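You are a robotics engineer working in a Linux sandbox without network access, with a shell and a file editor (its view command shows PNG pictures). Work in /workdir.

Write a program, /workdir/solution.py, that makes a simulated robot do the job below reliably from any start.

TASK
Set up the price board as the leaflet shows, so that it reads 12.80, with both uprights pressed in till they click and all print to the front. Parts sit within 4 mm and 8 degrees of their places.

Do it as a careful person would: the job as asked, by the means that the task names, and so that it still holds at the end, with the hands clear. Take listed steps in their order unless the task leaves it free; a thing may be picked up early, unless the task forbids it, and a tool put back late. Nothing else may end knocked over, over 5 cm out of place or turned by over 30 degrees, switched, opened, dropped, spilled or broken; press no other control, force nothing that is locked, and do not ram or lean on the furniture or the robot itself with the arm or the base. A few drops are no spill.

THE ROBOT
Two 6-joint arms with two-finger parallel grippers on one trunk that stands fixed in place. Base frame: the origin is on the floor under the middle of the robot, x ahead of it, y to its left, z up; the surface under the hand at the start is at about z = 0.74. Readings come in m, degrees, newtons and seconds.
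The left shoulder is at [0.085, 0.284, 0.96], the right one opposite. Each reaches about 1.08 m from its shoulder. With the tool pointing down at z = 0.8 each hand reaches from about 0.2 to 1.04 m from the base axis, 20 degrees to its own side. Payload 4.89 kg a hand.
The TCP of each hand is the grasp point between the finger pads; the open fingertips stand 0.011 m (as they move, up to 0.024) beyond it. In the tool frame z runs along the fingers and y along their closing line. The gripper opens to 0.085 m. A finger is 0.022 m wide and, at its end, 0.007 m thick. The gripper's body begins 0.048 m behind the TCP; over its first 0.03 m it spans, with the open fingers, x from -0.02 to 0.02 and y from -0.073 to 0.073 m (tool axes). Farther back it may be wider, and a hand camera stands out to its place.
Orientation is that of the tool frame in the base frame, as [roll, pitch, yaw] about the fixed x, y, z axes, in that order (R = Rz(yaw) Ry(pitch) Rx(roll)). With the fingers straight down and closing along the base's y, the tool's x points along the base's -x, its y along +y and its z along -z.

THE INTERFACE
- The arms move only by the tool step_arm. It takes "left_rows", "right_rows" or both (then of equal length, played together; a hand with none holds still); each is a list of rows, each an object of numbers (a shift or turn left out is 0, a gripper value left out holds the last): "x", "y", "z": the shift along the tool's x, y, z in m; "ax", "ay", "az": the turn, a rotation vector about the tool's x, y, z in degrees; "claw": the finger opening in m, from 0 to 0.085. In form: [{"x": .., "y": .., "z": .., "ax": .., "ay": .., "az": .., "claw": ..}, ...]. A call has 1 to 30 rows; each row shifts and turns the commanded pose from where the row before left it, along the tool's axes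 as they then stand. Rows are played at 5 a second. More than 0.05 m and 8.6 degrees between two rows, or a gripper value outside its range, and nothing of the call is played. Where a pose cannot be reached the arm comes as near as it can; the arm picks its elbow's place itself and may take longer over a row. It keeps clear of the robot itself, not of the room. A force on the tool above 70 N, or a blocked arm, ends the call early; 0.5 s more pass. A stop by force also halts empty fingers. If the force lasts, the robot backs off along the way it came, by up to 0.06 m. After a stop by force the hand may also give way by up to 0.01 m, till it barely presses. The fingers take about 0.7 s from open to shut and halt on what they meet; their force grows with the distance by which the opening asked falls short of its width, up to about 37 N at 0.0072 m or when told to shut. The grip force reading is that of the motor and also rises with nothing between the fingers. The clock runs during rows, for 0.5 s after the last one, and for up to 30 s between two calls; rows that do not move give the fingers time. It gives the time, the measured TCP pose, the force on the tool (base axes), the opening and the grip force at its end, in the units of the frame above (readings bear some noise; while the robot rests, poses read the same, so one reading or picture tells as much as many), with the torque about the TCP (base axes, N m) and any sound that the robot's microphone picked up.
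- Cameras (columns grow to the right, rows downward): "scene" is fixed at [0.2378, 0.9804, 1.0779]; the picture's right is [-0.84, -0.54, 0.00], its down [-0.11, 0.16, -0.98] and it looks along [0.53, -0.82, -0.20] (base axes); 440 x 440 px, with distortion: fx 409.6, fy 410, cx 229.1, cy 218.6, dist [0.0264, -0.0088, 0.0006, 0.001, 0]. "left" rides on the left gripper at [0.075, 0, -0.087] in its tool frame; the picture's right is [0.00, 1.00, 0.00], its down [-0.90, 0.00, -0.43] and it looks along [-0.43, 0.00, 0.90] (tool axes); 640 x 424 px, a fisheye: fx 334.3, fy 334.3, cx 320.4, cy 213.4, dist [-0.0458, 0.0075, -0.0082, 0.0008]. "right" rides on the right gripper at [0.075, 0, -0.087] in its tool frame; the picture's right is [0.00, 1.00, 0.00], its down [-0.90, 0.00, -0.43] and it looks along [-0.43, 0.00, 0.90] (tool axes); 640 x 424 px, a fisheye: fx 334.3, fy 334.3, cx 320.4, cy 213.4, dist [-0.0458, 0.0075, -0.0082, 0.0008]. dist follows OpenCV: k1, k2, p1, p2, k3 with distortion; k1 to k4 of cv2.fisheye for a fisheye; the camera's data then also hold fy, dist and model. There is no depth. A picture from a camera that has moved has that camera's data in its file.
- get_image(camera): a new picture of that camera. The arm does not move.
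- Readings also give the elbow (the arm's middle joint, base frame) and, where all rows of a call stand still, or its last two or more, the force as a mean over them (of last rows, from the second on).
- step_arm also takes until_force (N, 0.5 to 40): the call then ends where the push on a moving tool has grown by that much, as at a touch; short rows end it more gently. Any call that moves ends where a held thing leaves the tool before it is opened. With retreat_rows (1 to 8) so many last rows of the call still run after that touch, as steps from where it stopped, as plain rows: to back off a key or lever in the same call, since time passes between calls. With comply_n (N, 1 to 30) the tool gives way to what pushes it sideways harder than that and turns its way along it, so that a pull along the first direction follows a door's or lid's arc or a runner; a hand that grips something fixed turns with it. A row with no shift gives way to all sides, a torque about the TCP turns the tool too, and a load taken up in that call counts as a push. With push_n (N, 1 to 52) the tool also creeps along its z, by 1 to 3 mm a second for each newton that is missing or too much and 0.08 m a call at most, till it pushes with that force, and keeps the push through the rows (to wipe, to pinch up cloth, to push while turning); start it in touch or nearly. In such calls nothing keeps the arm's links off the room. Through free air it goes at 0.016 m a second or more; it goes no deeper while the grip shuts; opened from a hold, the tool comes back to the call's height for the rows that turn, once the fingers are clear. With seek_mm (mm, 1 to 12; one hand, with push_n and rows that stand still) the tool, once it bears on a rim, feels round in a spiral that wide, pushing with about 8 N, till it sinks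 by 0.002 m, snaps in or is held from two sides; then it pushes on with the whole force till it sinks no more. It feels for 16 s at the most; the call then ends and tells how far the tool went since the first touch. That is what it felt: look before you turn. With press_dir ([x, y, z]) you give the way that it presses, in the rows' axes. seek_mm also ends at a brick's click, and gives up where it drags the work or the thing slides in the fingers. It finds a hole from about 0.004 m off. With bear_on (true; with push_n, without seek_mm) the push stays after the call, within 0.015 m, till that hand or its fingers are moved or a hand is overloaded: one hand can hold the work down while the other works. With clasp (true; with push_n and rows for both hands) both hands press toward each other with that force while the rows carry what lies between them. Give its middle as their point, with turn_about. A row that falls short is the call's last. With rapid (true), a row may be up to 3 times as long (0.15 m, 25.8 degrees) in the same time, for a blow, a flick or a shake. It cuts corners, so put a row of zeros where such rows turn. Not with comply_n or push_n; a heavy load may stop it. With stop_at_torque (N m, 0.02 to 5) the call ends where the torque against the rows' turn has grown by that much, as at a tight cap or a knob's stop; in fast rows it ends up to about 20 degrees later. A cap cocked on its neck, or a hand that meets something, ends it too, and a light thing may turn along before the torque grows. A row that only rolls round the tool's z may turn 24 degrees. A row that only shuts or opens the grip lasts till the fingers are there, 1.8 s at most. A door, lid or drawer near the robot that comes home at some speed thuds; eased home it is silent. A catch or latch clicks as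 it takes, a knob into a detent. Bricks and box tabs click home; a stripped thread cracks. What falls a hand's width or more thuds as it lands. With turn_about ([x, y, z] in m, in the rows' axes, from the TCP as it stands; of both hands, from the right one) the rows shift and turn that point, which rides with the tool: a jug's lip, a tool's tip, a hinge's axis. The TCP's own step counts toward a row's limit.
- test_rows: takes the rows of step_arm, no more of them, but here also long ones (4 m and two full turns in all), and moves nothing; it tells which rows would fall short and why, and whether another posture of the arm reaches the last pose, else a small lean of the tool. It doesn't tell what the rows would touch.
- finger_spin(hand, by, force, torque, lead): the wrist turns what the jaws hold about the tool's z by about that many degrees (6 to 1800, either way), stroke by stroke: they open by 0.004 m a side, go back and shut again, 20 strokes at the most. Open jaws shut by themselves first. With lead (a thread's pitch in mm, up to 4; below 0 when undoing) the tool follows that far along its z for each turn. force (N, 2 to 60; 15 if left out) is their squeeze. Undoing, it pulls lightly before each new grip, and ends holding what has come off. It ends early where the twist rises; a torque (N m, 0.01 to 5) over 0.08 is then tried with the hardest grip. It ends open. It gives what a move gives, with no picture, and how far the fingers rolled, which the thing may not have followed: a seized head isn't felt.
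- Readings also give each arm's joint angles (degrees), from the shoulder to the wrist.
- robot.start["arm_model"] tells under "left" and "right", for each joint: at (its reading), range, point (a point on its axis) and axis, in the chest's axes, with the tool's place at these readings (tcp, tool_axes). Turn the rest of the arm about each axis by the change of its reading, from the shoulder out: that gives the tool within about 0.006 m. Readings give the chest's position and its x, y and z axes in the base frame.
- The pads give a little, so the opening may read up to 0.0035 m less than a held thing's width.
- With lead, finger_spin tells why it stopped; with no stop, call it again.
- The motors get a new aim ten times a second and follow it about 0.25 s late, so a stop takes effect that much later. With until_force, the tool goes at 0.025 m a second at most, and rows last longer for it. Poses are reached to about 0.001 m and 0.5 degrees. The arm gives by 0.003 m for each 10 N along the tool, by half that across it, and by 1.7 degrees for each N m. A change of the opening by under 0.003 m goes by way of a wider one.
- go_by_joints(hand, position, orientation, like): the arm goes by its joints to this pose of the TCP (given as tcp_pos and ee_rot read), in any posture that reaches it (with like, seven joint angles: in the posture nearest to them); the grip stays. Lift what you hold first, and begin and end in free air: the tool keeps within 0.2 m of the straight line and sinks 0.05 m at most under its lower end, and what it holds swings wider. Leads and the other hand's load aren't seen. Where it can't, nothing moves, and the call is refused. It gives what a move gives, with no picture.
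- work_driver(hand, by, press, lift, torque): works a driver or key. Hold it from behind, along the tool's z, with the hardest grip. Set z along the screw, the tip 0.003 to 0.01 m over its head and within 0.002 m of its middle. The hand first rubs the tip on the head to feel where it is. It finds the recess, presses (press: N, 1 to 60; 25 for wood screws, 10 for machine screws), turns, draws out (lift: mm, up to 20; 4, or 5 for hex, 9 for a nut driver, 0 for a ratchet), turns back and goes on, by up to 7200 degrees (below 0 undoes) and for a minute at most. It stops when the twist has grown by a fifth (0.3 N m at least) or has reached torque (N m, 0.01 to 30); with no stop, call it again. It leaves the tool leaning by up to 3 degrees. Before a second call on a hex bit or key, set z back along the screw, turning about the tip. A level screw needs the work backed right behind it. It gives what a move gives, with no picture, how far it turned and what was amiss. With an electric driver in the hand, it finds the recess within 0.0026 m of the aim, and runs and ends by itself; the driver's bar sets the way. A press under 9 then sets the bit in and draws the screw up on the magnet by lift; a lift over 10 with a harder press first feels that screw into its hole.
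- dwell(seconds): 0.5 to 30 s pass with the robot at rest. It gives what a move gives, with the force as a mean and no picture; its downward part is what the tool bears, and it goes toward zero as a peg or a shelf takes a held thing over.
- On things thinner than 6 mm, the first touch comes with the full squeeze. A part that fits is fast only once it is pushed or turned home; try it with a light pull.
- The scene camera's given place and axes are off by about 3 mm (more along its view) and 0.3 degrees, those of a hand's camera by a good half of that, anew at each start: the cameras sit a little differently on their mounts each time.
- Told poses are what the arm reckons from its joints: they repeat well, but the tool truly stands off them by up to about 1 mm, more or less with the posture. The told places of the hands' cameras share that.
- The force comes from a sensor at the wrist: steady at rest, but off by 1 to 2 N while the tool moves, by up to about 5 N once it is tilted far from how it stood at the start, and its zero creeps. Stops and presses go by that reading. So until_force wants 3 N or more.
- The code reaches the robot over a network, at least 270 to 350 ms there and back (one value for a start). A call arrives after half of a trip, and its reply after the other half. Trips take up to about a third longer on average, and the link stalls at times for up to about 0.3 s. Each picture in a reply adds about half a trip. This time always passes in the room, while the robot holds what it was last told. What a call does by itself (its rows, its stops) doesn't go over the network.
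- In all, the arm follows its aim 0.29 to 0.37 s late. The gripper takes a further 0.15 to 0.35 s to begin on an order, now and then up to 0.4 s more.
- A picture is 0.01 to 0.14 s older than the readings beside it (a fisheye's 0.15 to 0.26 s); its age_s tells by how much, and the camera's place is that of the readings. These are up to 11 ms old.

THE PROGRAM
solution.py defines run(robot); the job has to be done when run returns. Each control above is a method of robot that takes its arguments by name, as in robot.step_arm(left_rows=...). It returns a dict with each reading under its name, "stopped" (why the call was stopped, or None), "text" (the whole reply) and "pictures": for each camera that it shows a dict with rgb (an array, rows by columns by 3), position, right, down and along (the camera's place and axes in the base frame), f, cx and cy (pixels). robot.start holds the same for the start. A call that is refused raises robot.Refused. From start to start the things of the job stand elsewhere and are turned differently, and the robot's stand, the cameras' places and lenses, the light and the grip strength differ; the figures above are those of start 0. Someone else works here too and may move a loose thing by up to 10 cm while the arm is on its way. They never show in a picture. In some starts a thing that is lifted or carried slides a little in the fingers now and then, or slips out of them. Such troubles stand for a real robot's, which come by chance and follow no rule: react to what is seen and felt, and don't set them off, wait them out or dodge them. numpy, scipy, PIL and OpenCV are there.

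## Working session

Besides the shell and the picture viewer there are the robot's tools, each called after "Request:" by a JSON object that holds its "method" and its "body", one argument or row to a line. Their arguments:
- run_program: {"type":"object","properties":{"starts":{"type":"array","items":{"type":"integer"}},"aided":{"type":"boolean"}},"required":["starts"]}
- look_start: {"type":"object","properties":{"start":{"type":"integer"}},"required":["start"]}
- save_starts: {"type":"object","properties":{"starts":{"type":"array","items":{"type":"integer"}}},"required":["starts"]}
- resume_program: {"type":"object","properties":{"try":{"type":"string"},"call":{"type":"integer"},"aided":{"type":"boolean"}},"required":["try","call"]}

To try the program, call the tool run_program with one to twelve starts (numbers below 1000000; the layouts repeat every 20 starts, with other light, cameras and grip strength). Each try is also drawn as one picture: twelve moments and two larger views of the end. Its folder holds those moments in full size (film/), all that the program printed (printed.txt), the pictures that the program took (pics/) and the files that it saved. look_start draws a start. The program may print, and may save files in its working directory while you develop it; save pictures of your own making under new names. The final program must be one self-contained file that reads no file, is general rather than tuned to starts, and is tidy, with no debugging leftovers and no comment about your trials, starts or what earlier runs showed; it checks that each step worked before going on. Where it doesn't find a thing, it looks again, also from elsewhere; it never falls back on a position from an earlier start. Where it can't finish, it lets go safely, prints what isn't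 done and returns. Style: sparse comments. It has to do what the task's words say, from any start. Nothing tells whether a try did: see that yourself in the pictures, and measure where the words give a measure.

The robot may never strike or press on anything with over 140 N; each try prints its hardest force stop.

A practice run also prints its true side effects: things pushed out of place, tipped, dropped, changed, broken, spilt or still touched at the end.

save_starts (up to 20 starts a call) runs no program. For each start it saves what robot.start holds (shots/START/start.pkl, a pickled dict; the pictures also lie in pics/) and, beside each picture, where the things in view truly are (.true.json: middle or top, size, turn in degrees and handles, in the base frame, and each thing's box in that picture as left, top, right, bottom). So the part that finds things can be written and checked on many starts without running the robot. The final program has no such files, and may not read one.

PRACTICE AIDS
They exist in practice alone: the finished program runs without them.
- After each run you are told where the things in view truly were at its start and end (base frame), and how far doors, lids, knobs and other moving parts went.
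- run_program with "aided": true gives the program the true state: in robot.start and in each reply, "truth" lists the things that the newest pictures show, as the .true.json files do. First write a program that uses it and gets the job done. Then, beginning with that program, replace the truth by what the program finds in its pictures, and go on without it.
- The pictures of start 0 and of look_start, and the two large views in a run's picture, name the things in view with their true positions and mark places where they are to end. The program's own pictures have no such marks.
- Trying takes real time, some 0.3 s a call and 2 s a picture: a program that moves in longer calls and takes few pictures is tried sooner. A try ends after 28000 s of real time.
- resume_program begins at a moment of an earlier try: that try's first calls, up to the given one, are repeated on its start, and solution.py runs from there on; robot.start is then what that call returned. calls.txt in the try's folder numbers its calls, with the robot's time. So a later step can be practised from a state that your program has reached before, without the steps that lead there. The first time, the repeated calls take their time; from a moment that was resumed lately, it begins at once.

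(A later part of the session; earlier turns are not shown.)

View /workdir/v/all_scene.png

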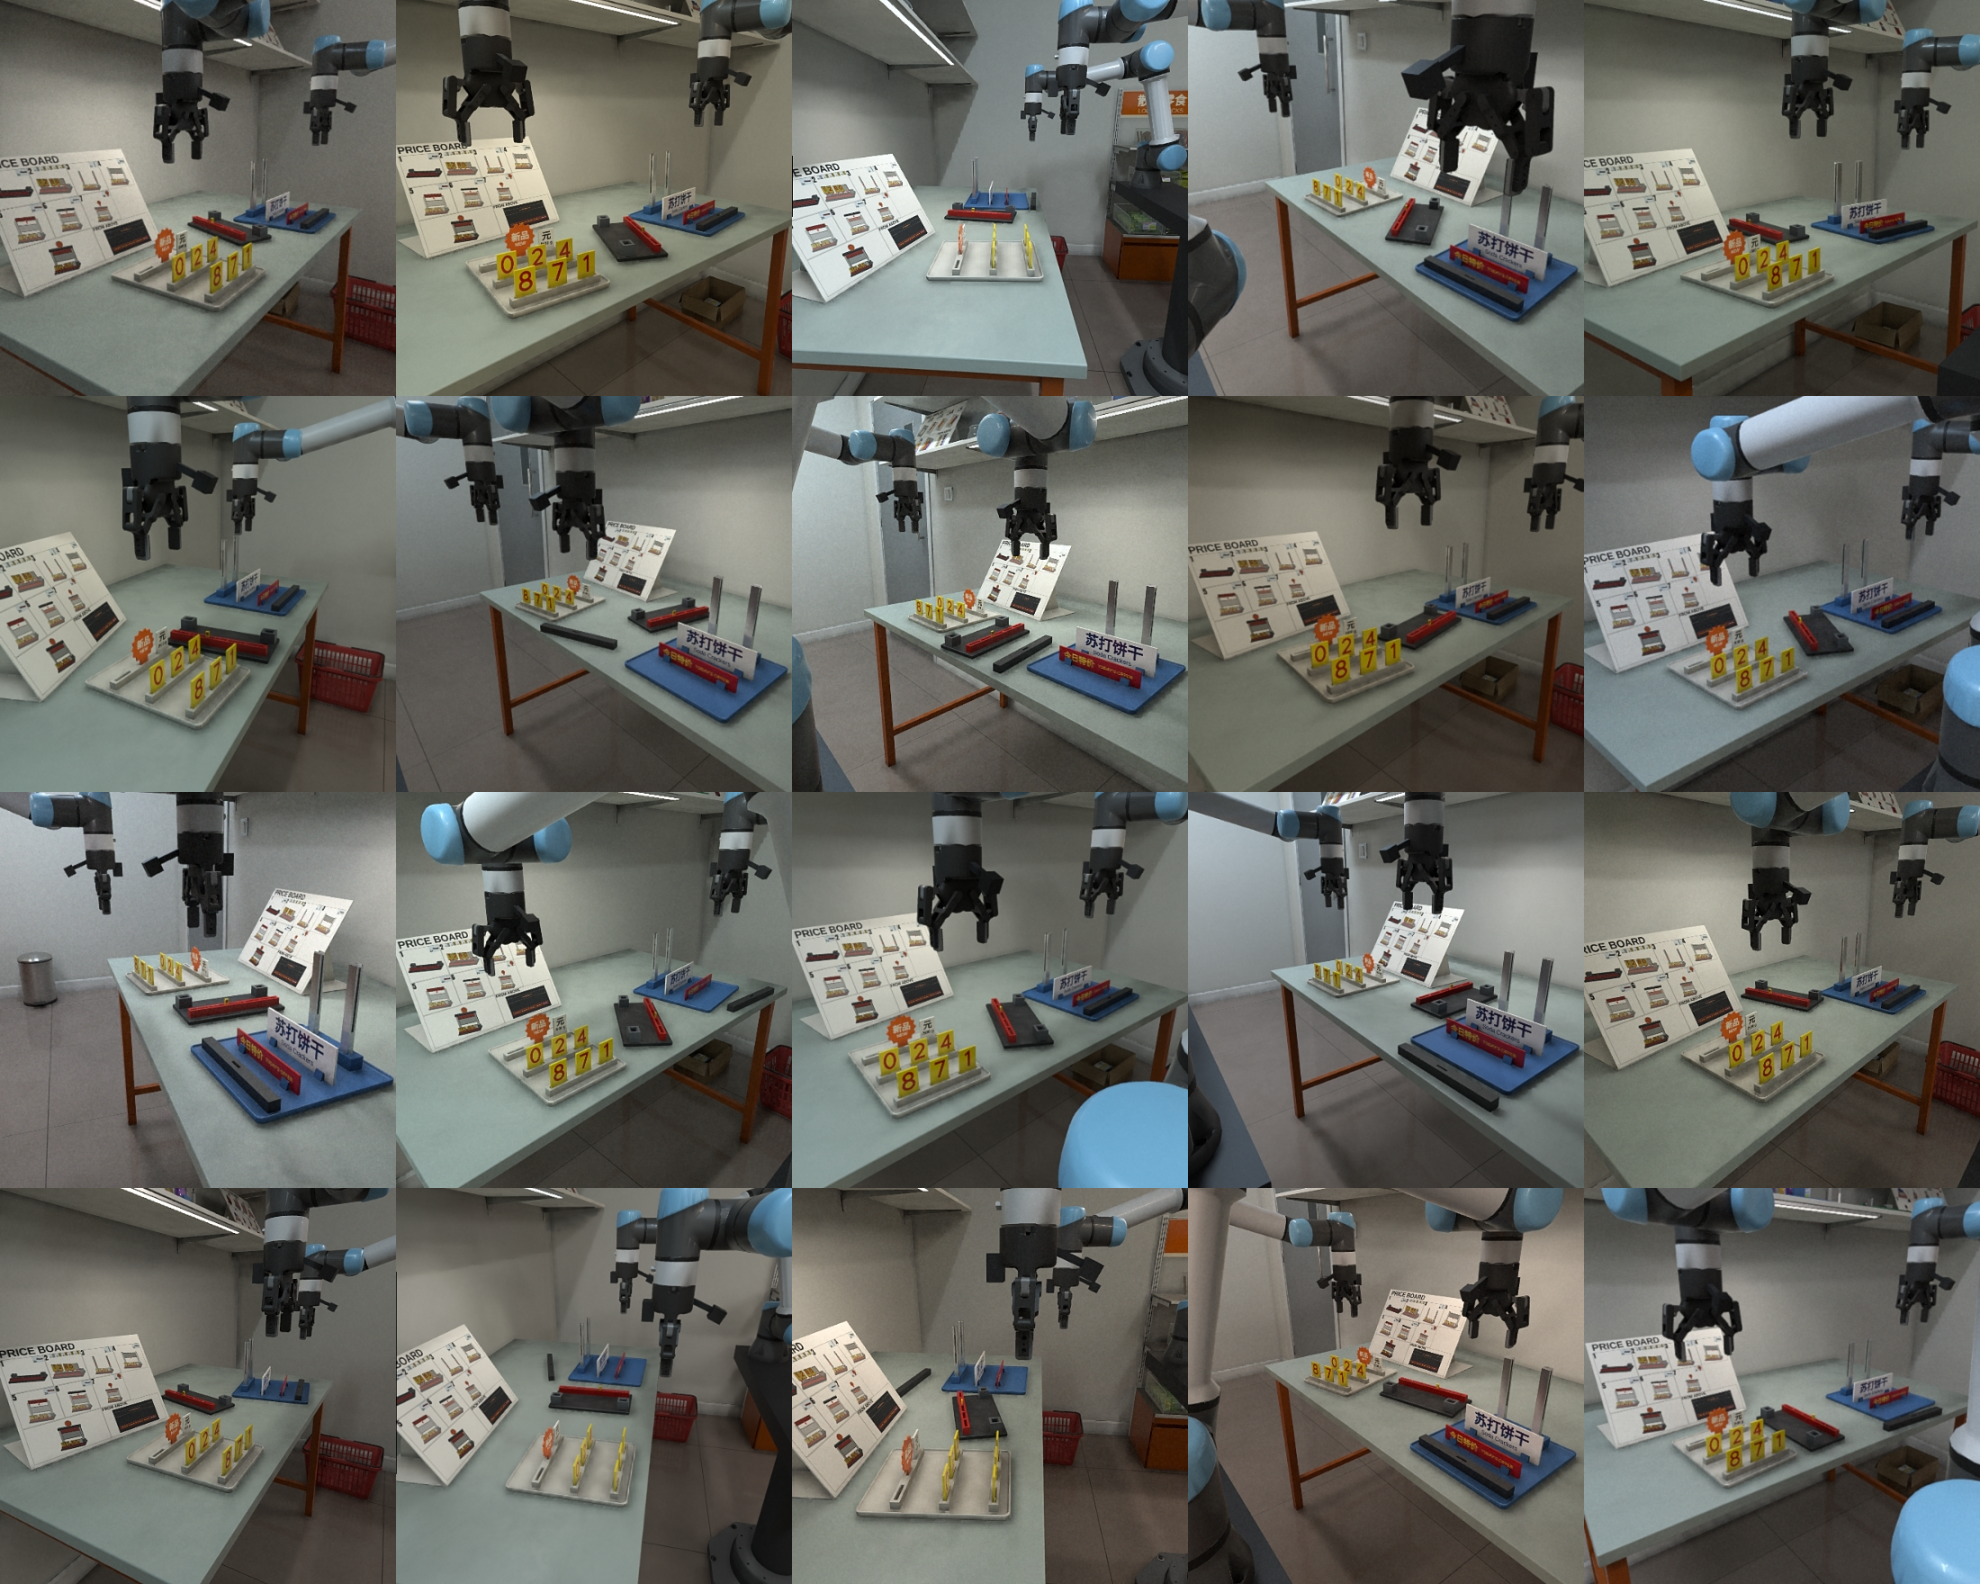

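View /workdir/v/all_right.png

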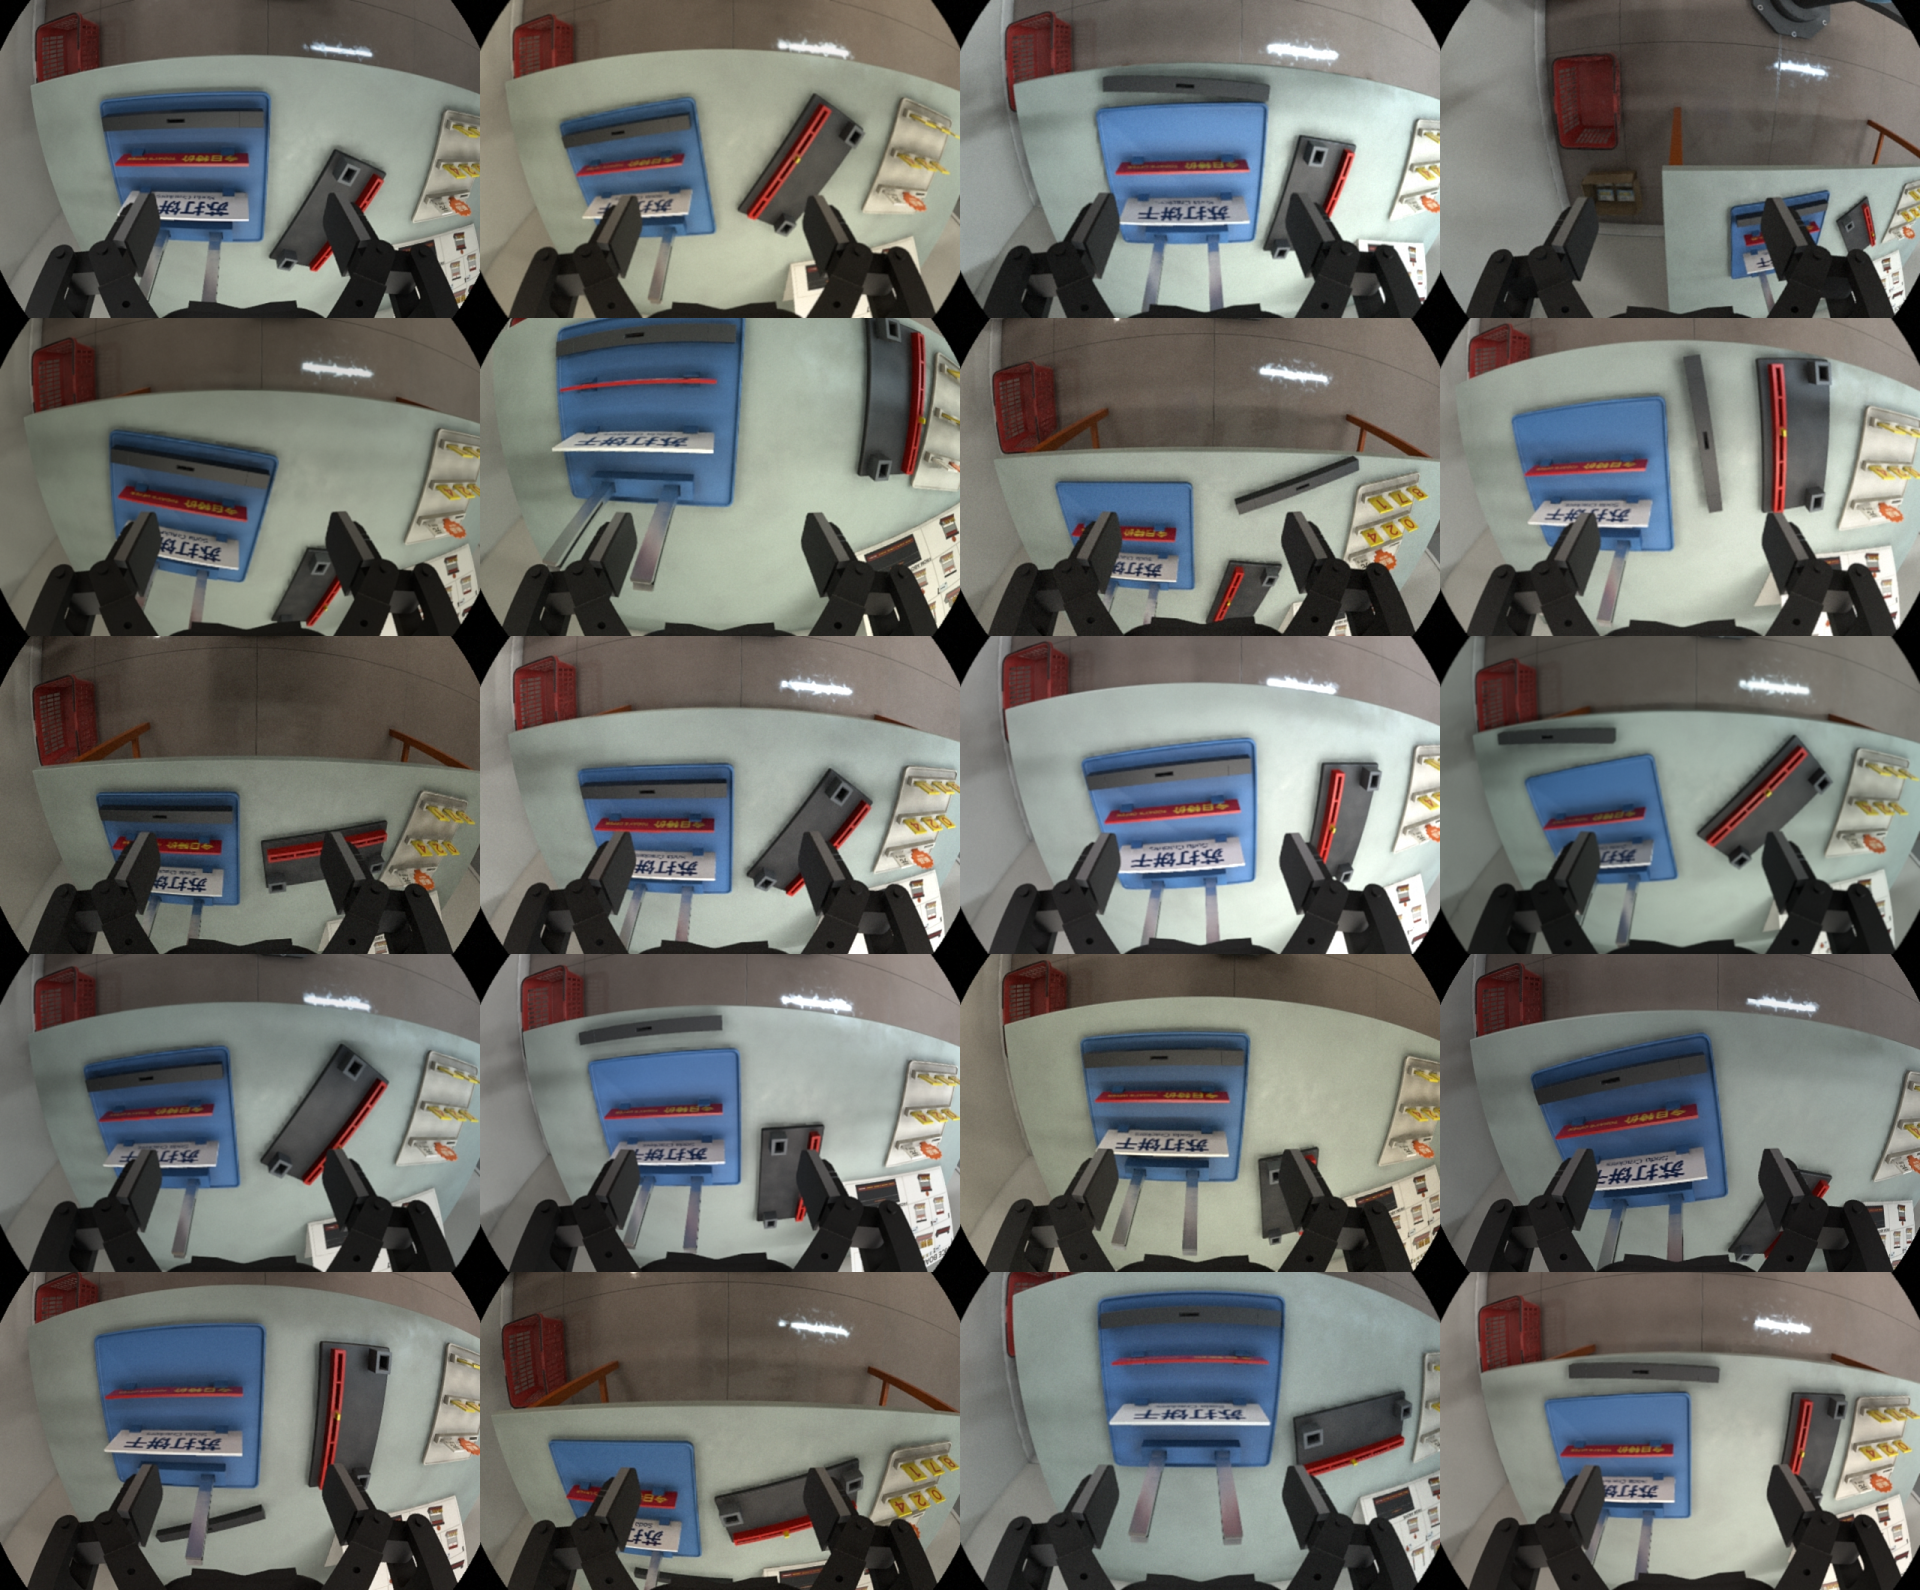

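```bash
mkdir -p /workdir/dev; cd /workdir; cat > dev/lib0.py <<'E'
import numpy as np, cv2, pickle
from scipy.spatial.transform import Rotation as Rot

def rpy(a): return Rot.from_euler('xyz', a, degrees=True).as_matrix()
def Rz(d): return rpy([0,0,d])
def Ry(d): return rpy([0,d,0])
def Rx(d): return rpy([d,0,0])
DOWN=np.diag([-1.,1,-1])
class Bot:
    def __init__(s, robot):
        s.r=robot; s.last=robot.start; s.n=0
    def pose(s,h): return np.array(s.last[h+'_tcp_pos'],float), rpy(s.last[h+'_ee_rot'])
    def rows(s,h,p,R,step=0.04,turn=8,claw=None):
        p0,R0=s.pose(h)
        p=np.array(p,float)
        rv=Rot.from_matrix(R0.T@R).as_rotvec()
        n=int(max(1,np.ceil(np.linalg.norm(p-p0)/step),np.ceil(np.degrees(np.linalg.norm(rv))/turn)))
        out=[];Rc=R0
        for i in range(n):
            d=Rc.T@(p-p0)/n; a=np.degrees(rv)/n
            r=dict(x=d[0],y=d[1],z=d[2],ax=a[0],ay=a[1],az=a[2])
            r={k:float(v) for k,v in r.items()}
            if claw is not None: r['claw']=claw
            out.append(r); Rc=Rc@Rot.from_rotvec(rv/n).as_matrix()
        return out
    def go(s,h,p,R,step=0.04,turn=8,claw=None,**kw):
        rows=s.rows(h,p,R,step,turn,claw)
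        for i in range(0,len(rows),30):
            s.last=s.r.step_arm(**{h+'_rows':rows[i:i+30]},**kw)
            if s.last['stopped']: print('stopped',s.last['stopped']);break
        q,Q=s.pose(h)
        print(h,'go',np.round(p,4),'err',np.round((q-p)*1000,1),np.round(np.degrees(Rot.from_matrix(Q@R.T).as_rotvec()),2),'F',s.last[h+'_contact_force'],'w',s.last[h+'_width'],'t',s.last['time'])
        return s.last
    def snap(s,c):
        r=s.r.get_image(camera=c)
        return r['pictures'][c]
    def lookat(s,h,cam,target,yaw=0):
        cam=np.array(cam,float); a=np.array(target,float)-cam; a/=np.linalg.norm(a)
        right=Rz(yaw)@np.array([0,1.,0]); right-=a*(a@right); right/=np.linalg.norm(right)
        down=np.cross(a,right)
        C=np.array([right,down,a]).T
        Ct=np.array([[0,1,0],[-0.9026,0,-0.4305],[-0.4305,0,0.9026]]).T
        R=C@Ct.T
        R=Rot.from_matrix(R).as_matrix()
        return s.go(h,cam-R@np.array([0.075,0,-0.087]),R)
E
cat > dev/e1.py <<'E'
def run(robot):
    b=Bot(robot)
    print([m for m in dir(robot) if not m.startswith('_')])
    r=b.go('left',[0.66,0.39,1.05],DOWN)
    print(r['text']); print(r.keys(), r['pictures'].keys())
    r=robot.get_image(camera='left'); print(r['text']); print(r.keys())
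    # leaflet
    b.lookat('left',[0.72,0.33,1.05],[1.0,0.33,0.87]); b.snap('left')
    for y in (0.45,0.33,0.21):
        b.lookat('left',[0.85,y,1.05],[1.03,y,0.95]); b.snap('left')
    for y in (0.21,0.33,0.45):
        b.lookat('left',[0.82,y,0.99],[0.99,y,0.86]); b.snap('left')
E
cat dev/lib0.py dev/e1.py > solution.py; cat shots/11/pics/*.true.json | python3 -c "
import sys,re
print(re.findall(r'\{\"name\": \"leaflet[^}]*\}',sys.stdin.read()))"
```

```text
[]
```

Request:
{"method": "run_program", "body": {
  "starts": [0]
}}

```text
start 0: the program ran to its end; ended at 19 s after 16 calls; force stops 0; side effects: none; picture: runs/002_start0/film.png
truly, at the start (base frame, m): price board base middle [0.795, -0.011, 0.764], turned 158.0 degrees; figure one tile middle [0.584, 0.272, 0.783], turned -90.0 degrees; figure two tile middle [0.674, 0.338, 0.783], turned -90.0 degrees; figure eight tile middle [0.583, 0.404, 0.783], turned -90.0 degrees; figure zero tile middle [0.673, 0.404, 0.783], turned -90.0 degrees; unit tile middle [0.764, 0.272, 0.783], turned -90.0 degrees; name panel middle [0.73, -0.275, 0.785], turned -90.0 degrees; offer panel middle [0.655, -0.275, 0.768], turned -90.0 degrees; top rail middle [0.592, -0.275, 0.759], turned -90.0 degrees; star flash middle [0.763, 0.338, 0.795], turned -90.0 degrees; grooved upright middle [0.807, -0.225, 0.85], turned -90.0 degrees; grooved upright middle [0.807, -0.325, 0.85], turned -90.0 degrees; figure seven tile middle [0.584, 0.338, 0.783], turned -90.0 degrees; figure four tile middle [0.674, 0.272, 0.783], turned -90.0 degrees; figure rack middle [0.694, 0.338, 0.752], turned -90.0 degrees; frame rack middle [0.7, -0.275, 0.757], turned -90.0 degrees
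truly, at the end (base frame, m): price board base middle [0.795, -0.011, 0.764], turned 158.0 degrees; figure one tile middle [0.584, 0.272, 0.783], turned -90.0 degrees; figure two tile middle [0.674, 0.338, 0.783], turned -90.0 degrees; figure eight tile middle [0.583, 0.404, 0.783], turned -90.0 degrees; figure zero tile middle [0.673, 0.404, 0.783], turned -90.0 degrees; unit tile middle [0.764, 0.272, 0.783], turned -90.0 degrees; name panel middle [0.73, -0.275, 0.785], turned -90.0 degrees; offer panel middle [0.655, -0.275, 0.768], turned -90.0 degrees; top rail middle [0.592, -0.275, 0.759], turned -90.0 degrees; star flash middle [0.763, 0.338, 0.795], turned -90.0 degrees; grooved upright middle [0.807, -0.225, 0.85], turned -90.0 degrees; grooved upright middle [0.807, -0.325, 0.85], turned -90.0 degrees; price board leaflet middle [1.0, 0.39, 0.873], turned -90.0 degrees; figure rack middle [0.694, 0.338, 0.752], turned -90.0 degrees; frame rack middle [0.7, -0.275, 0.757], turned -90.0 degrees; figure four tile middle [0.674, 0.272, 0.783], turned -90.0 degrees
['Refused', 'start']
left go [0.66 0.39 1.05] err [0.  0.2 0.3] [ 0.  -0.1 -0. ] F [0.0, -0.1, -1.0] w 0.0851 t 1.0
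time: 1.0
left_tcp_pos: [0.66, 0.3902, 1.0503]
left_ee_rot: [180.0, 0.1, 180.0]
left_contact_force: [0.0, -0.1, -1.0]
left_torque: [0.0, -0.01, -0.01]
left_width: 0.0851
left_grasp_force: 0.0
left_joint angles: [-10.1, 13.8, 0.0, 88.1, 102.0, 90.0, -10.1]
left_elbow: [0.161, 0.431, 1.373]
right_tcp_pos: [0.5659, -0.1794, 1.0266]
right_ee_rot: [180.0, 0.1, 180.0]
right_contact_force: [0.0, 0.3, -0.4]
right_torque: [-0.04, 0.01, 0.0]
right_width: 0.0851
right_grasp_force: 0.0
right_joint angles: [11.6, 9.2, 0.0, 97.3, 106.5, 90.0, 11.6]
right_elbow: [0.125, -0.4, 1.38]
left joints allow a turn about the tool's z of: [160.0, -180.0]
chest position: [0.0001, -0.0001, 0.9601]
chest axes: [[1.0, 0.0, 0.0], [0.0, 1.0, 0.0], [0.0, 0.0, 1.0]]
dict_keys(['stopped', 'text', 'time', 'left_tcp_pos', 'left_ee_rot', 'left_contact_force', 'left_torque', 'left_width', 'left_grasp_force', 'left_joint angles', 'left_elbow', 'right_tcp_pos', 'right_ee_rot', 'right_contact_force', 'right_torque', 'right_width', 'right_grasp_force', 'right_joint angles', 'right_elbow', "left joints allow a turn about the tool's z of", 'chest position', 'chest axes', 'pictures']) dict_keys([])
taken
dict_keys(['stopped', 'text', 'taken', 'pictures'])
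left go [0.8296 0.33   1.0155] err [ 0.2 -0.4 -0.7] [-0.    0.37  0.1 ] F [0.3, 0.2, -0.1] w 0.0851 t 3.5
left go [0.9616 0.45   1.0226] err [-0.6  0.3  0.8] [-0.16  0.05 -0.12] F [-0.8, -0.5, -0.8] w 0.0851 t 5.9
left go [0.9616 0.33   1.0226] err [ 0.7  1.1 -0.4] [-0.08 -0.05 -0.06] F [0.8, -0.3, -0.4] w 0.0851 t 9.0
left go [0.9616 0.21   1.0226] err [-1.1 -0.5 -1.1] [ 0.24 -0.35 -0.03] F [0.0, 0.5, -0.8] w 0.0851 t 11.2
left go [0.9264 0.21   0.9467] err [ 0.9 -0.5  0.5] [ 0.   0.1 -0. ] F [0.3, 0.3, 0.3] w 0.0851 t 14.1
left go [0.9264 0.33   0.9467] err [-0.4 -1.4  0.4] [-0.09  0.1  -0.05] F [-0.3, -0.4, -0.4] w 0.0851 t 16.3
left go [0.9264 0.45   0.9467] err [-0.1  1.2 -0. ] [-0.09  0.1  -0.05] F [-0.4, -0.7, -0.7] w 0.0851 t 18.6
```

```bash
cd /workdir; ls runs runs/002_start0 runs/002_start0/*/; cat runs/002_start0/calls.txt | head -20; python3 -c "
import cv2,glob,numpy as np
fs=sorted(glob.glob('runs/002_start0/pics/*left.png'))
print(fs)
ims=[cv2.rotate(cv2.imread(f),cv2.ROTATE_180) for f in fs[-8:]]
cv2.imwrite('v/a.png',np.vstack([np.hstack(ims[i:i+2]) for i in range(0,8,2)]))
"
```

```text
runs:
002_start0

runs/002_start0:
calls.txt
film
film.png
pics
printed.txt
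solution.py

runs/002_start0/film/:
00_0s.png
01_0s.png
02_6s.png
03_6s.png
04_6s.png
05_11s.png
06_11s.png
07_16s.png
08_16s.png
09_16s.png
10_19s.png
11_19s.png

runs/002_start0/pics/:
000_left.json
000_left.png
000_right.json
000_right.png
000_scene.json
000_scene.png
002_left.json
002_left.png
004_left.json
004_left.png
007_left.json
007_left.png
009_left.json
009_left.png
012_left.json
012_left.png
014_left.json
014_left.png
017_left.json
017_left.png
019_left.json
019_left.png
1 1.0 s step_arm
2 1.3 s get_image
3 3.5 s step_arm
4 3.8 s get_image
5 5.9 s step_arm
6 6.2 s get_image
7 9.0 s step_arm
8 9.3 s get_image
9 11.2 s step_arm
10 11.5 s get_image
11 14.1 s step_arm
12 14.4 s get_image
13 16.3 s step_arm
14 16.6 s get_image
15 18.6 s step_arm
16 18.9 s get_image
['runs/002_start0/pics/000_left.png', 'runs/002_start0/pics/002_left.png', 'runs/002_start0/pics/004_left.png', 'runs/002_start0/pics/007_left.png', 'runs/002_start0/pics/009_left.png', 'runs/002_start0/pics/012_left.png', 'runs/002_start0/pics/014_left.png', 'runs/002_start0/pics/017_left.png', 'runs/002_start0/pics/019_left.png']
```

View /workdir/v/a.png

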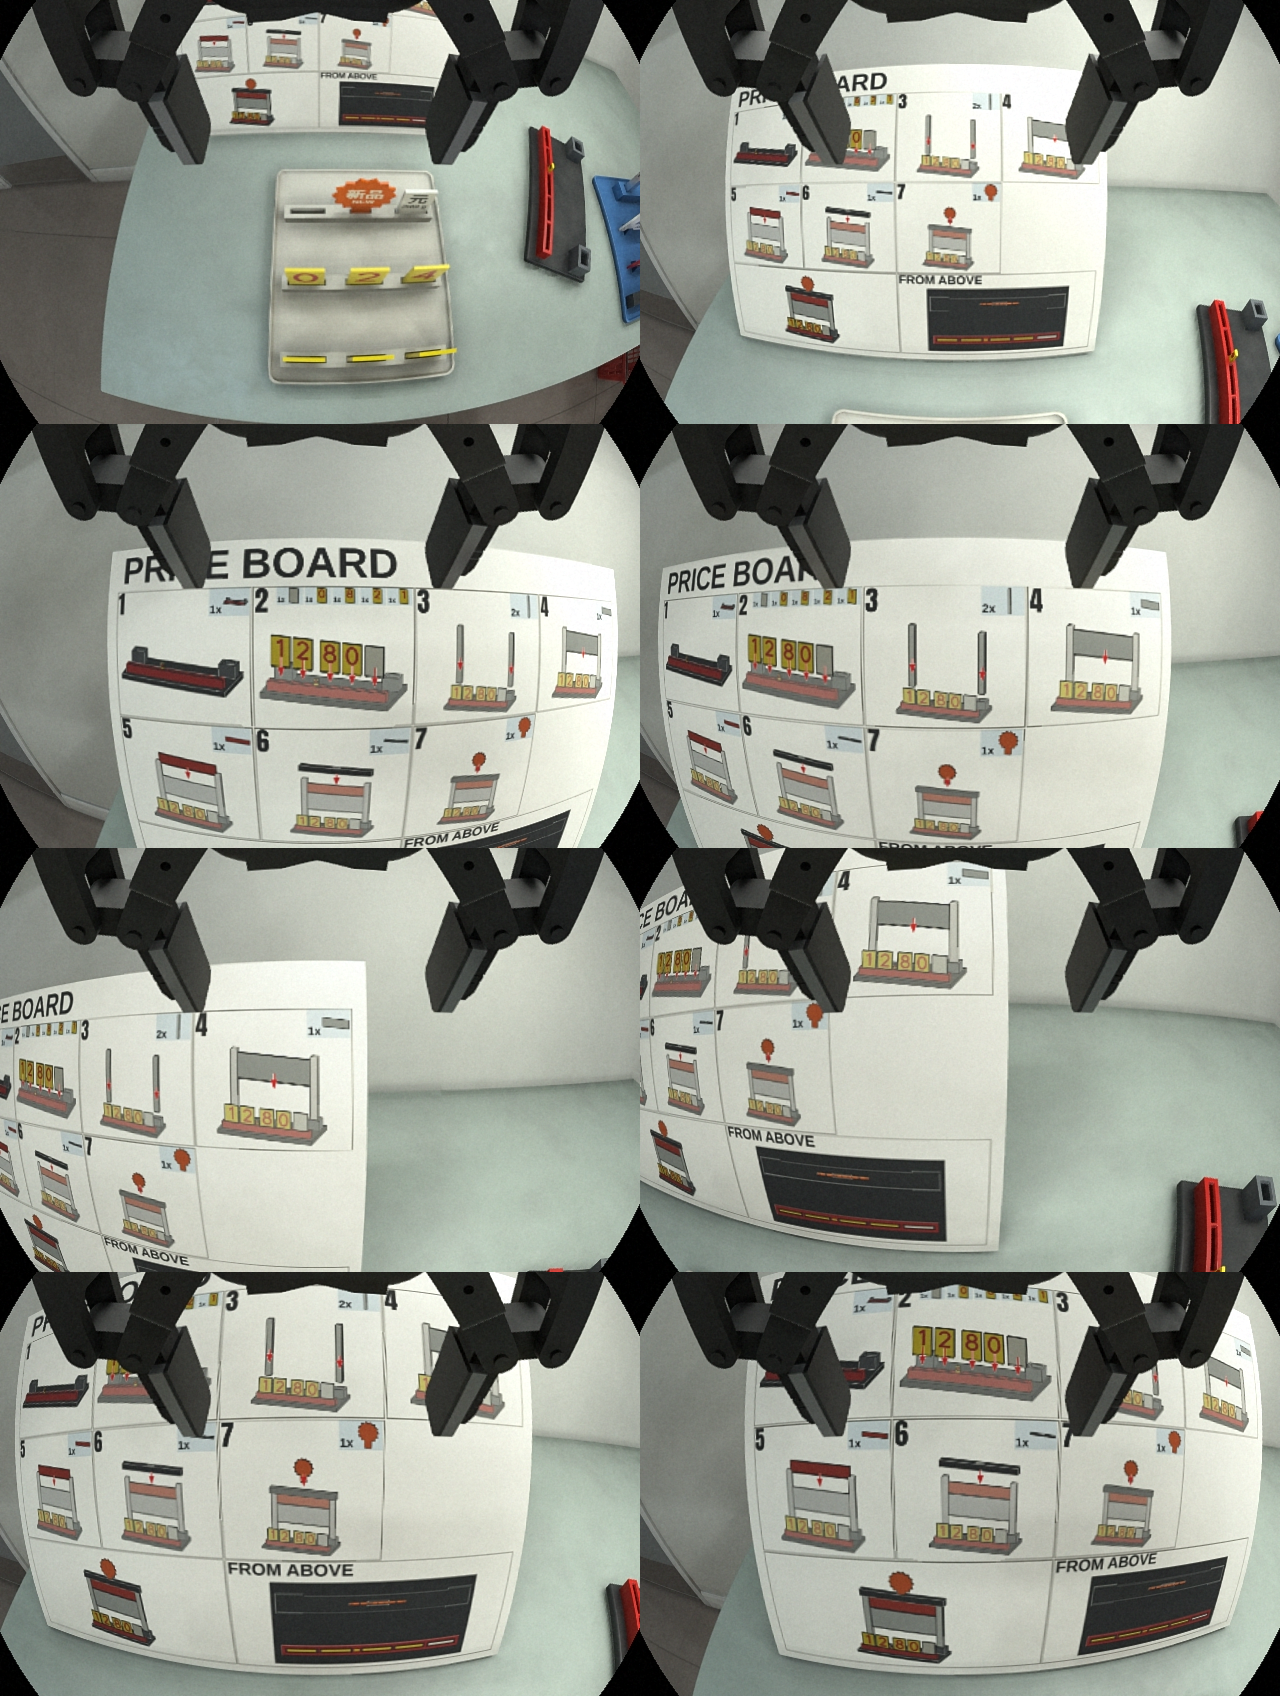

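View /workdir/runs/002_start0/film.png

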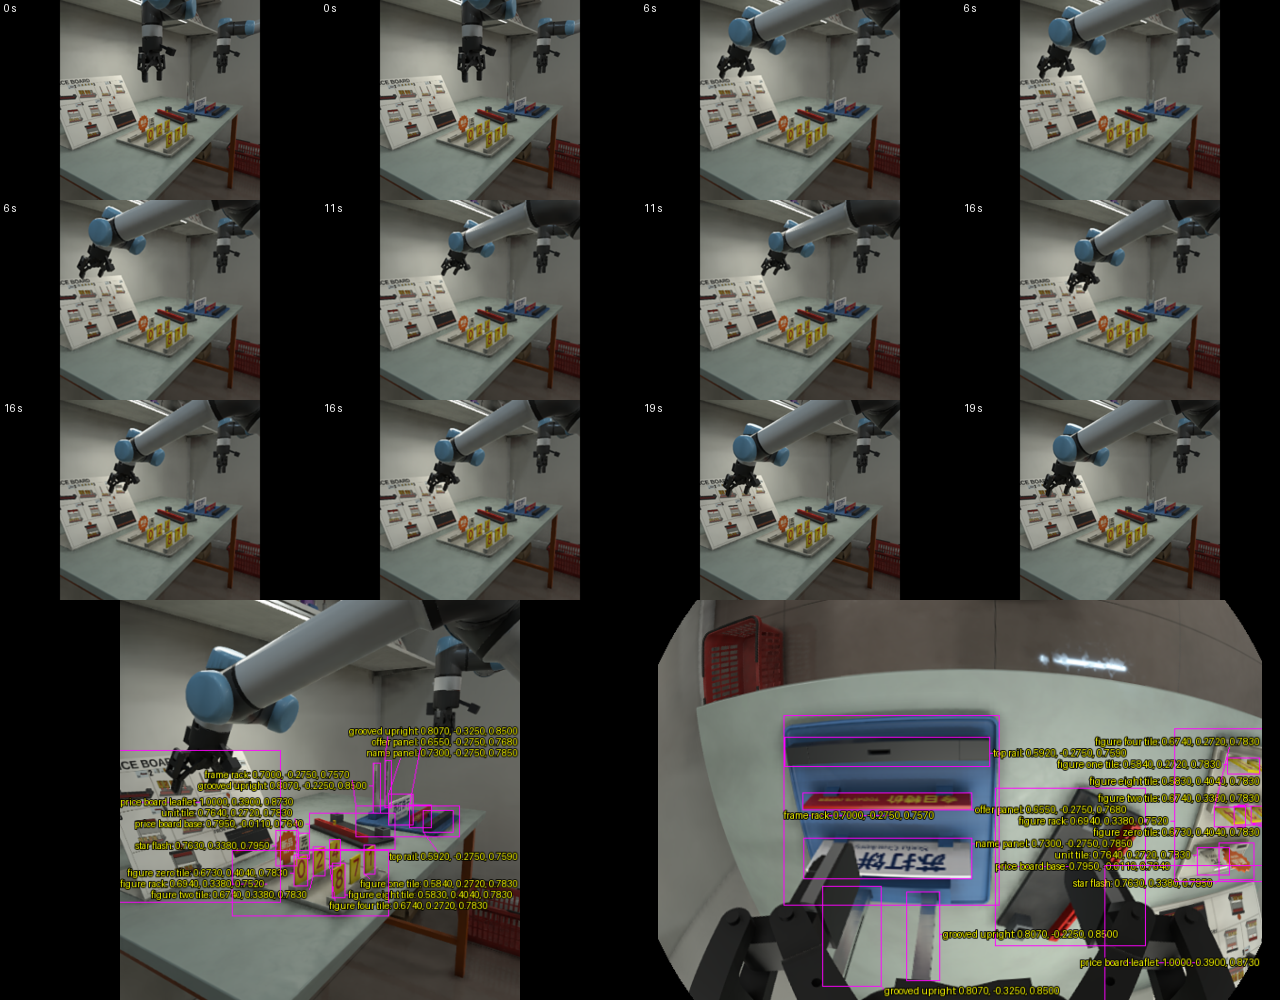

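```bash
cd /workdir; cat > dev/e2.py <<'E'
def run(robot):
    b=Bot(robot)
    pics=[]
    def shot(h,cam,tg,yaw=0):
        b.lookat(h,cam,tg,yaw); robot.dwell(seconds=0.5); p=b.snap(h); pics.append(p)
    B=np.array([0.802,0.097,0.74]); RB=Rz(-82)
    def bb(x,y,z): return B+RB@np.array([x,y,z])
    b.go('left',[0.6,0.45,1.1],DOWN)
    b.go('right',[0.6,-0.1,1.1],DOWN)
    h='right'
    shot(h,bb(0,-0.1,0.28),bb(0,0.0,0.02),8)
    shot(h,bb(0,-0.04,0.22),bb(0,-0.0,0.02),8)
    for x in (0.11,0,-0.11):
        shot(h,bb(x,-0.04,0.19),bb(x,0.0,0.02),8)
        shot(h,bb(x,0.03,0.19),bb(x,0.05,0.02),8)
    for x in (-0.08,0.08):
        shot(h,bb(x,-0.2,0.14),bb(x,0.0,0.04),8)
    b.go('right',[0.65,-0.1,1.1],DOWN)
    F=np.array([0.8,-0.225,0.74])
    def ff(x,y,z): return F+np.array([x,y,z])
    shot(h,ff(-0.15,0,0.25),ff(-0.05,0,0))
    shot(h,ff(-0.13,0,0.18),ff(-0.09,0,0))
    shot(h,ff(-0.26,0,0.15),ff(-0.0,0,0.02))
    shot(h,ff(-0.1,0,0.35),ff(0.1,0,0.2))
    shot(h,ff(0.07,0,0.36),ff(0.14,0,0.2))
    shot(h,ff(0.105,0.05,0.345),ff(0.125,0.05,0.2))
    shot(h,ff(0.105,-0.05,0.345),ff(0.125,-0.05,0.2))
    shot(h,ff(0.105,0.05,0.40),ff(0.125,0.05,0.2))
    shot(h,ff(0.08,0.2,0.36),ff(0.107,0.05,0.2),-80)
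    shot(h,ff(0.08,0.28,0.25),ff(0.107,0.05,0.14),-80)
    shot(h,ff(0.05,0.28,0.17),ff(0.05,0.05,0.05),-80)
    b.go('right',[0.75,0,1.12],DOWN)
    pickle.dump(pics,open('pics.pkl','wb'))
E
cat dev/lib0.py dev/e2.py > solution.py
```

```text
(no output)
```

Request:
{"method": "run_program", "body": {
  "starts": [8]
}}

```text
start 8: the program ran to its end; ended at 83 s after 67 calls; force stops 0; side effects: none; picture: runs/003_start8/film.png
truly, at the start (base frame, m): price board base middle [0.802, 0.097, 0.764], turned -82.0 degrees; figure one tile middle [0.684, 0.337, 0.783], turned -98.0 degrees; figure two tile middle [0.782, 0.39, 0.783], turned -98.0 degrees; figure eight tile middle [0.702, 0.467, 0.783], turned -98.0 degrees; figure zero tile middle [0.791, 0.455, 0.783], turned -98.0 degrees; unit tile middle [0.862, 0.313, 0.783], turned -98.0 degrees; name panel middle [0.83, -0.225, 0.785], turned -90.0 degrees; offer panel middle [0.755, -0.225, 0.768], turned -90.0 degrees; top rail middle [0.692, -0.225, 0.759], turned -90.0 degrees; star flash middle [0.871, 0.378, 0.795], turned -98.0 degrees; grooved upright middle [0.907, -0.175, 0.85], turned -90.0 degrees; grooved upright middle [0.907, -0.275, 0.85], turned -90.0 degrees; figure seven tile middle [0.693, 0.402, 0.783], turned -98.0 degrees; figure four tile middle [0.773, 0.325, 0.783], turned -98.0 degrees; figure rack middle [0.802, 0.387, 0.752], turned -98.0 degrees; frame rack middle [0.8, -0.225, 0.757], turned -90.0 degrees
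truly, at the end (base frame, m): price board base middle [0.802, 0.097, 0.764], turned -82.0 degrees; figure one tile middle [0.684, 0.337, 0.783], turned -98.0 degrees; figure two tile middle [0.782, 0.39, 0.783], turned -98.0 degrees; figure eight tile middle [0.702, 0.467, 0.783], turned -98.0 degrees; figure zero tile middle [0.791, 0.455, 0.783], turned -98.0 degrees; unit tile middle [0.862, 0.313, 0.783], turned -98.0 degrees; name panel middle [0.83, -0.225, 0.785], turned -90.0 degrees; offer panel middle [0.755, -0.225, 0.768], turned -90.0 degrees; top rail middle [0.692, -0.225, 0.759], turned -90.0 degrees; star flash middle [0.871, 0.378, 0.795], turned -98.0 degrees; grooved upright middle [0.907, -0.175, 0.85], turned -90.0 degrees; grooved upright middle [0.907, -0.275, 0.85], turned -90.0 degrees; figure seven tile middle [0.693, 0.402, 0.783], turned -98.0 degrees; figure four tile middle [0.773, 0.325, 0.783], turned -98.0 degrees; figure rack middle [0.802, 0.387, 0.752], turned -98.0 degrees; frame rack middle [0.8, -0.225, 0.757], turned -90.0 degrees
 0.19] F [-0.3, -0.2, 0.2] w 0.0852 t 5.7
right go [0.8133 0.0986 0.8573] err [-39.2  -5.4  62.6] [ 1.35 -8.79  0.18] F [0.4, -0.3, 0.0] w 0.0852 t 8.7
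right go [ 0.832  -0.0099  0.8291] err [-12.1  14.6  14.6] [ 0.41 -1.52 -0.14] F [0.1, -0.3, 0.2] w 0.0852 t 12.3
right go [ 0.8896 -0.0018  0.8235] err [-68.9   6.3  19.6] [ 1.31 -7.98 -0.15] F [0.2, -0.3, 0.4] w 0.0852 t 15.3
right go [0.8167 0.0991 0.8291] err [  2.4 -89.5  12.7] [ 0.42 -1.62 -0.04] F [0.1, -0.8, 0.0] w 0.0852 t 18.4
right go [0.8743 0.1072 0.8235] err [-55.6 -96.4  17.2] [ 1.32 -8.08 -0.15] F [0.1, -0.7, 0.1] w 0.0852 t 21.4
right go [0.8014 0.208  0.8291] err [  14.9 -188.9   11.1] [ 0.68 -1.98 -0.08] F [0.2, 0.0, 0.1] w 0.0852 t 24.4
right go [0.859  0.2161 0.8235] err [ -43.5 -195.    16.2] [ 1.68 -8.44 -0.13] F [0.1, -0.4, -0.1] w 0.0852 t 27.4
right go [0.7044 0.1641 0.8575] err [0.7 0.4 0.6] [ 0.09 -0.05 -0.04] F [-0.9, 0.6, -0.7] w 0.0852 t 31.9
right go [0.7266 0.0056 0.8575] err [-0.9 -0.5 -0.7] [ 0.17 -0.04  0.12] F [-0.3, 0.9, -0.7] w 0.0852 t 35.7
right go [ 0.65 -0.1   1.1 ] err [-0.5  1.9  0.6] [-0.1 -0.1 -0.3] F [0.1, 0.4, -0.1] w 0.0852 t 40.0
right go [ 0.7192 -0.225   0.8983] err [ 0.3 -0.8  0.6] [ 0.   0.  -0.2] F [0.1, 0.5, 0.1] w 0.0852 t 42.3
right go [ 0.7236 -0.225   0.8184] err [-0.5  0.4  0.4] [-0.2   0.33  0.25] F [0.6, 0.2, 0.2] w 0.0852 t 45.8
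right go [ 0.6526 -0.225   0.8675] err [-0.4 -0.4 -0.4] [-0.08 -0.16  0.14] F [-1.0, 0.3, -0.6] w 0.0852 t 50.0
right go [ 0.8068 -0.225   1.0477] err [ 0.3 -0.9 -0.4] [ 0.27  0.03 -0.06] F [-0.8, 0.2, -0.5] w 0.0852 t 54.2
right go [ 0.9421 -0.225   1.0106] err [-20.2  -0.7   5.3] [-0.2  -4.47 -0.1 ] F [-0.3, 0.4, 0.1] w 0.0852 t 58.3
right go [ 0.9501 -0.175   0.9794] err [-29.  -50.1  35.8] [ -0.22 -20.15  -0.07] F [-0.1, -0.1, 0.2] w 0.0852 t 61.3
right go [ 0.9501 -0.275   0.9794] err [-29.8  49.1  34.9] [  0.18 -19.85  -0.13] F [-0.3, 0.4, 0.3] w 0.0852 t 64.4
right go [ 0.9461 -0.175   1.0327] err [-25.7 -50.9 -18.4] [  0.08 -21.99  -0.11] F [-0.1, 0.1, 0.2] w 0.0852 t 67.4
right go [ 0.8973 -0.1218  1.0406] err [  7.6 -43.3 -11.7] [ 4.47  4.89 32.57] F [-0.6, 0.0, -0.1] w 0.0852 t 71.7
right go [ 0.8939 -0.0572  0.9698] err [  7.6 -90.9  48.4] [20.2  10.26 28.5 ] F [-0.9, -0.5, 0.1] w 0.0852 t 75.0
right go [ 0.8525 -0.0572  0.8855] err [ 27.3 -55.3  79. ] [12.05  3.03 19.9 ] F [-1.5, -1.2, -0.1] w 0.0852 t 78.7
right go [0.75 0.   1.12] err [ 0.   0.2 -0.4] [-0.4  0.1  0.1] F [0.4, -0.1, -0.6] w 0.0852 t 83.3
```

```bash
cd /workdir; cat > dev/mont.py <<'E'
import cv2,glob,numpy as np,sys,pickle
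def mont(ims,out,n=2,s=1.0):
    ims=[cv2.resize(i,None,fx=s,fy=s,interpolation=cv2.INTER_CUBIC if s>1 else cv2.INTER_AREA) if s!=1 else i for i in ims]
    H=max(i.shape[0] for i in ims);W=max(i.shape[1] for i in ims)
    ims=[cv2.copyMakeBorder(i,0,H-i.shape[0],0,W-i.shape[1],cv2.BORDER_CONSTANT) for i in ims]
    while len(ims)%n: ims.append(np.zeros_like(ims[0]))
    cv2.imwrite(out,np.vstack([np.hstack(ims[i:i+n]) for i in range(0,len(ims),n)]))
def lab(im,t):
    im=np.ascontiguousarray(im); cv2.putText(im,str(t),(4,16),0,0.55,(0,255,255),1,cv2.LINE_AA); return im
if __name__=='__main__':
    P=pickle.load(open(sys.argv[1],'rb')); idx=eval(sys.argv[2]); n=int(sys.argv[3]); s=float(sys.argv[4])
    mont([lab(P[i]['rgb'][::-1,::-1,::-1],i) for i in idx],'v/a.png',n,s)
E
ls runs/003_start8; head -5 runs/003_start8/printed.txt; python3 dev/mont.py runs/003_start8/pics.pkl "[0,1,3,5,8,9,10,11,12,13,14,15]" 3 1
```

```text
calls.txt
film
film.png
pics
pics.pkl
printed.txt
solution.py
left go [0.6  0.45 1.1 ] err [-0.6  0.2  0.4] [-0.2 -0.1 -0. ] F [0.1, -0.5, -0.1] w 0.0852 t 1.5
right go [ 0.6 -0.1  1.1] err [-0.2 -0.4 -0.6] [-0.  0. -0.] F [-0.1, -0.1, -0.3] w 0.0852 t 2.9
right go [0.7703 0.0925 0.9274] err [0.1 0.6 0.3] [ 0.11 -0.05  0.19] F [-0.3, -0.2, 0.2] w 0.0852 t 5.7
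right go [0.8133 0.0986 0.8573] err [-39.2  -5.4  62.6] [ 1.35 -8.79  0.18] F [0.4, -0.3, 0.0] w 0.0852 t 8.7
right go [ 0.832  -0.0099  0.8291] err [-12.1  14.6  14.6] [ 0.41 -1.52 -0.14] F [0.1, -0.3, 0.2] w 0.0852 t 12.3
```

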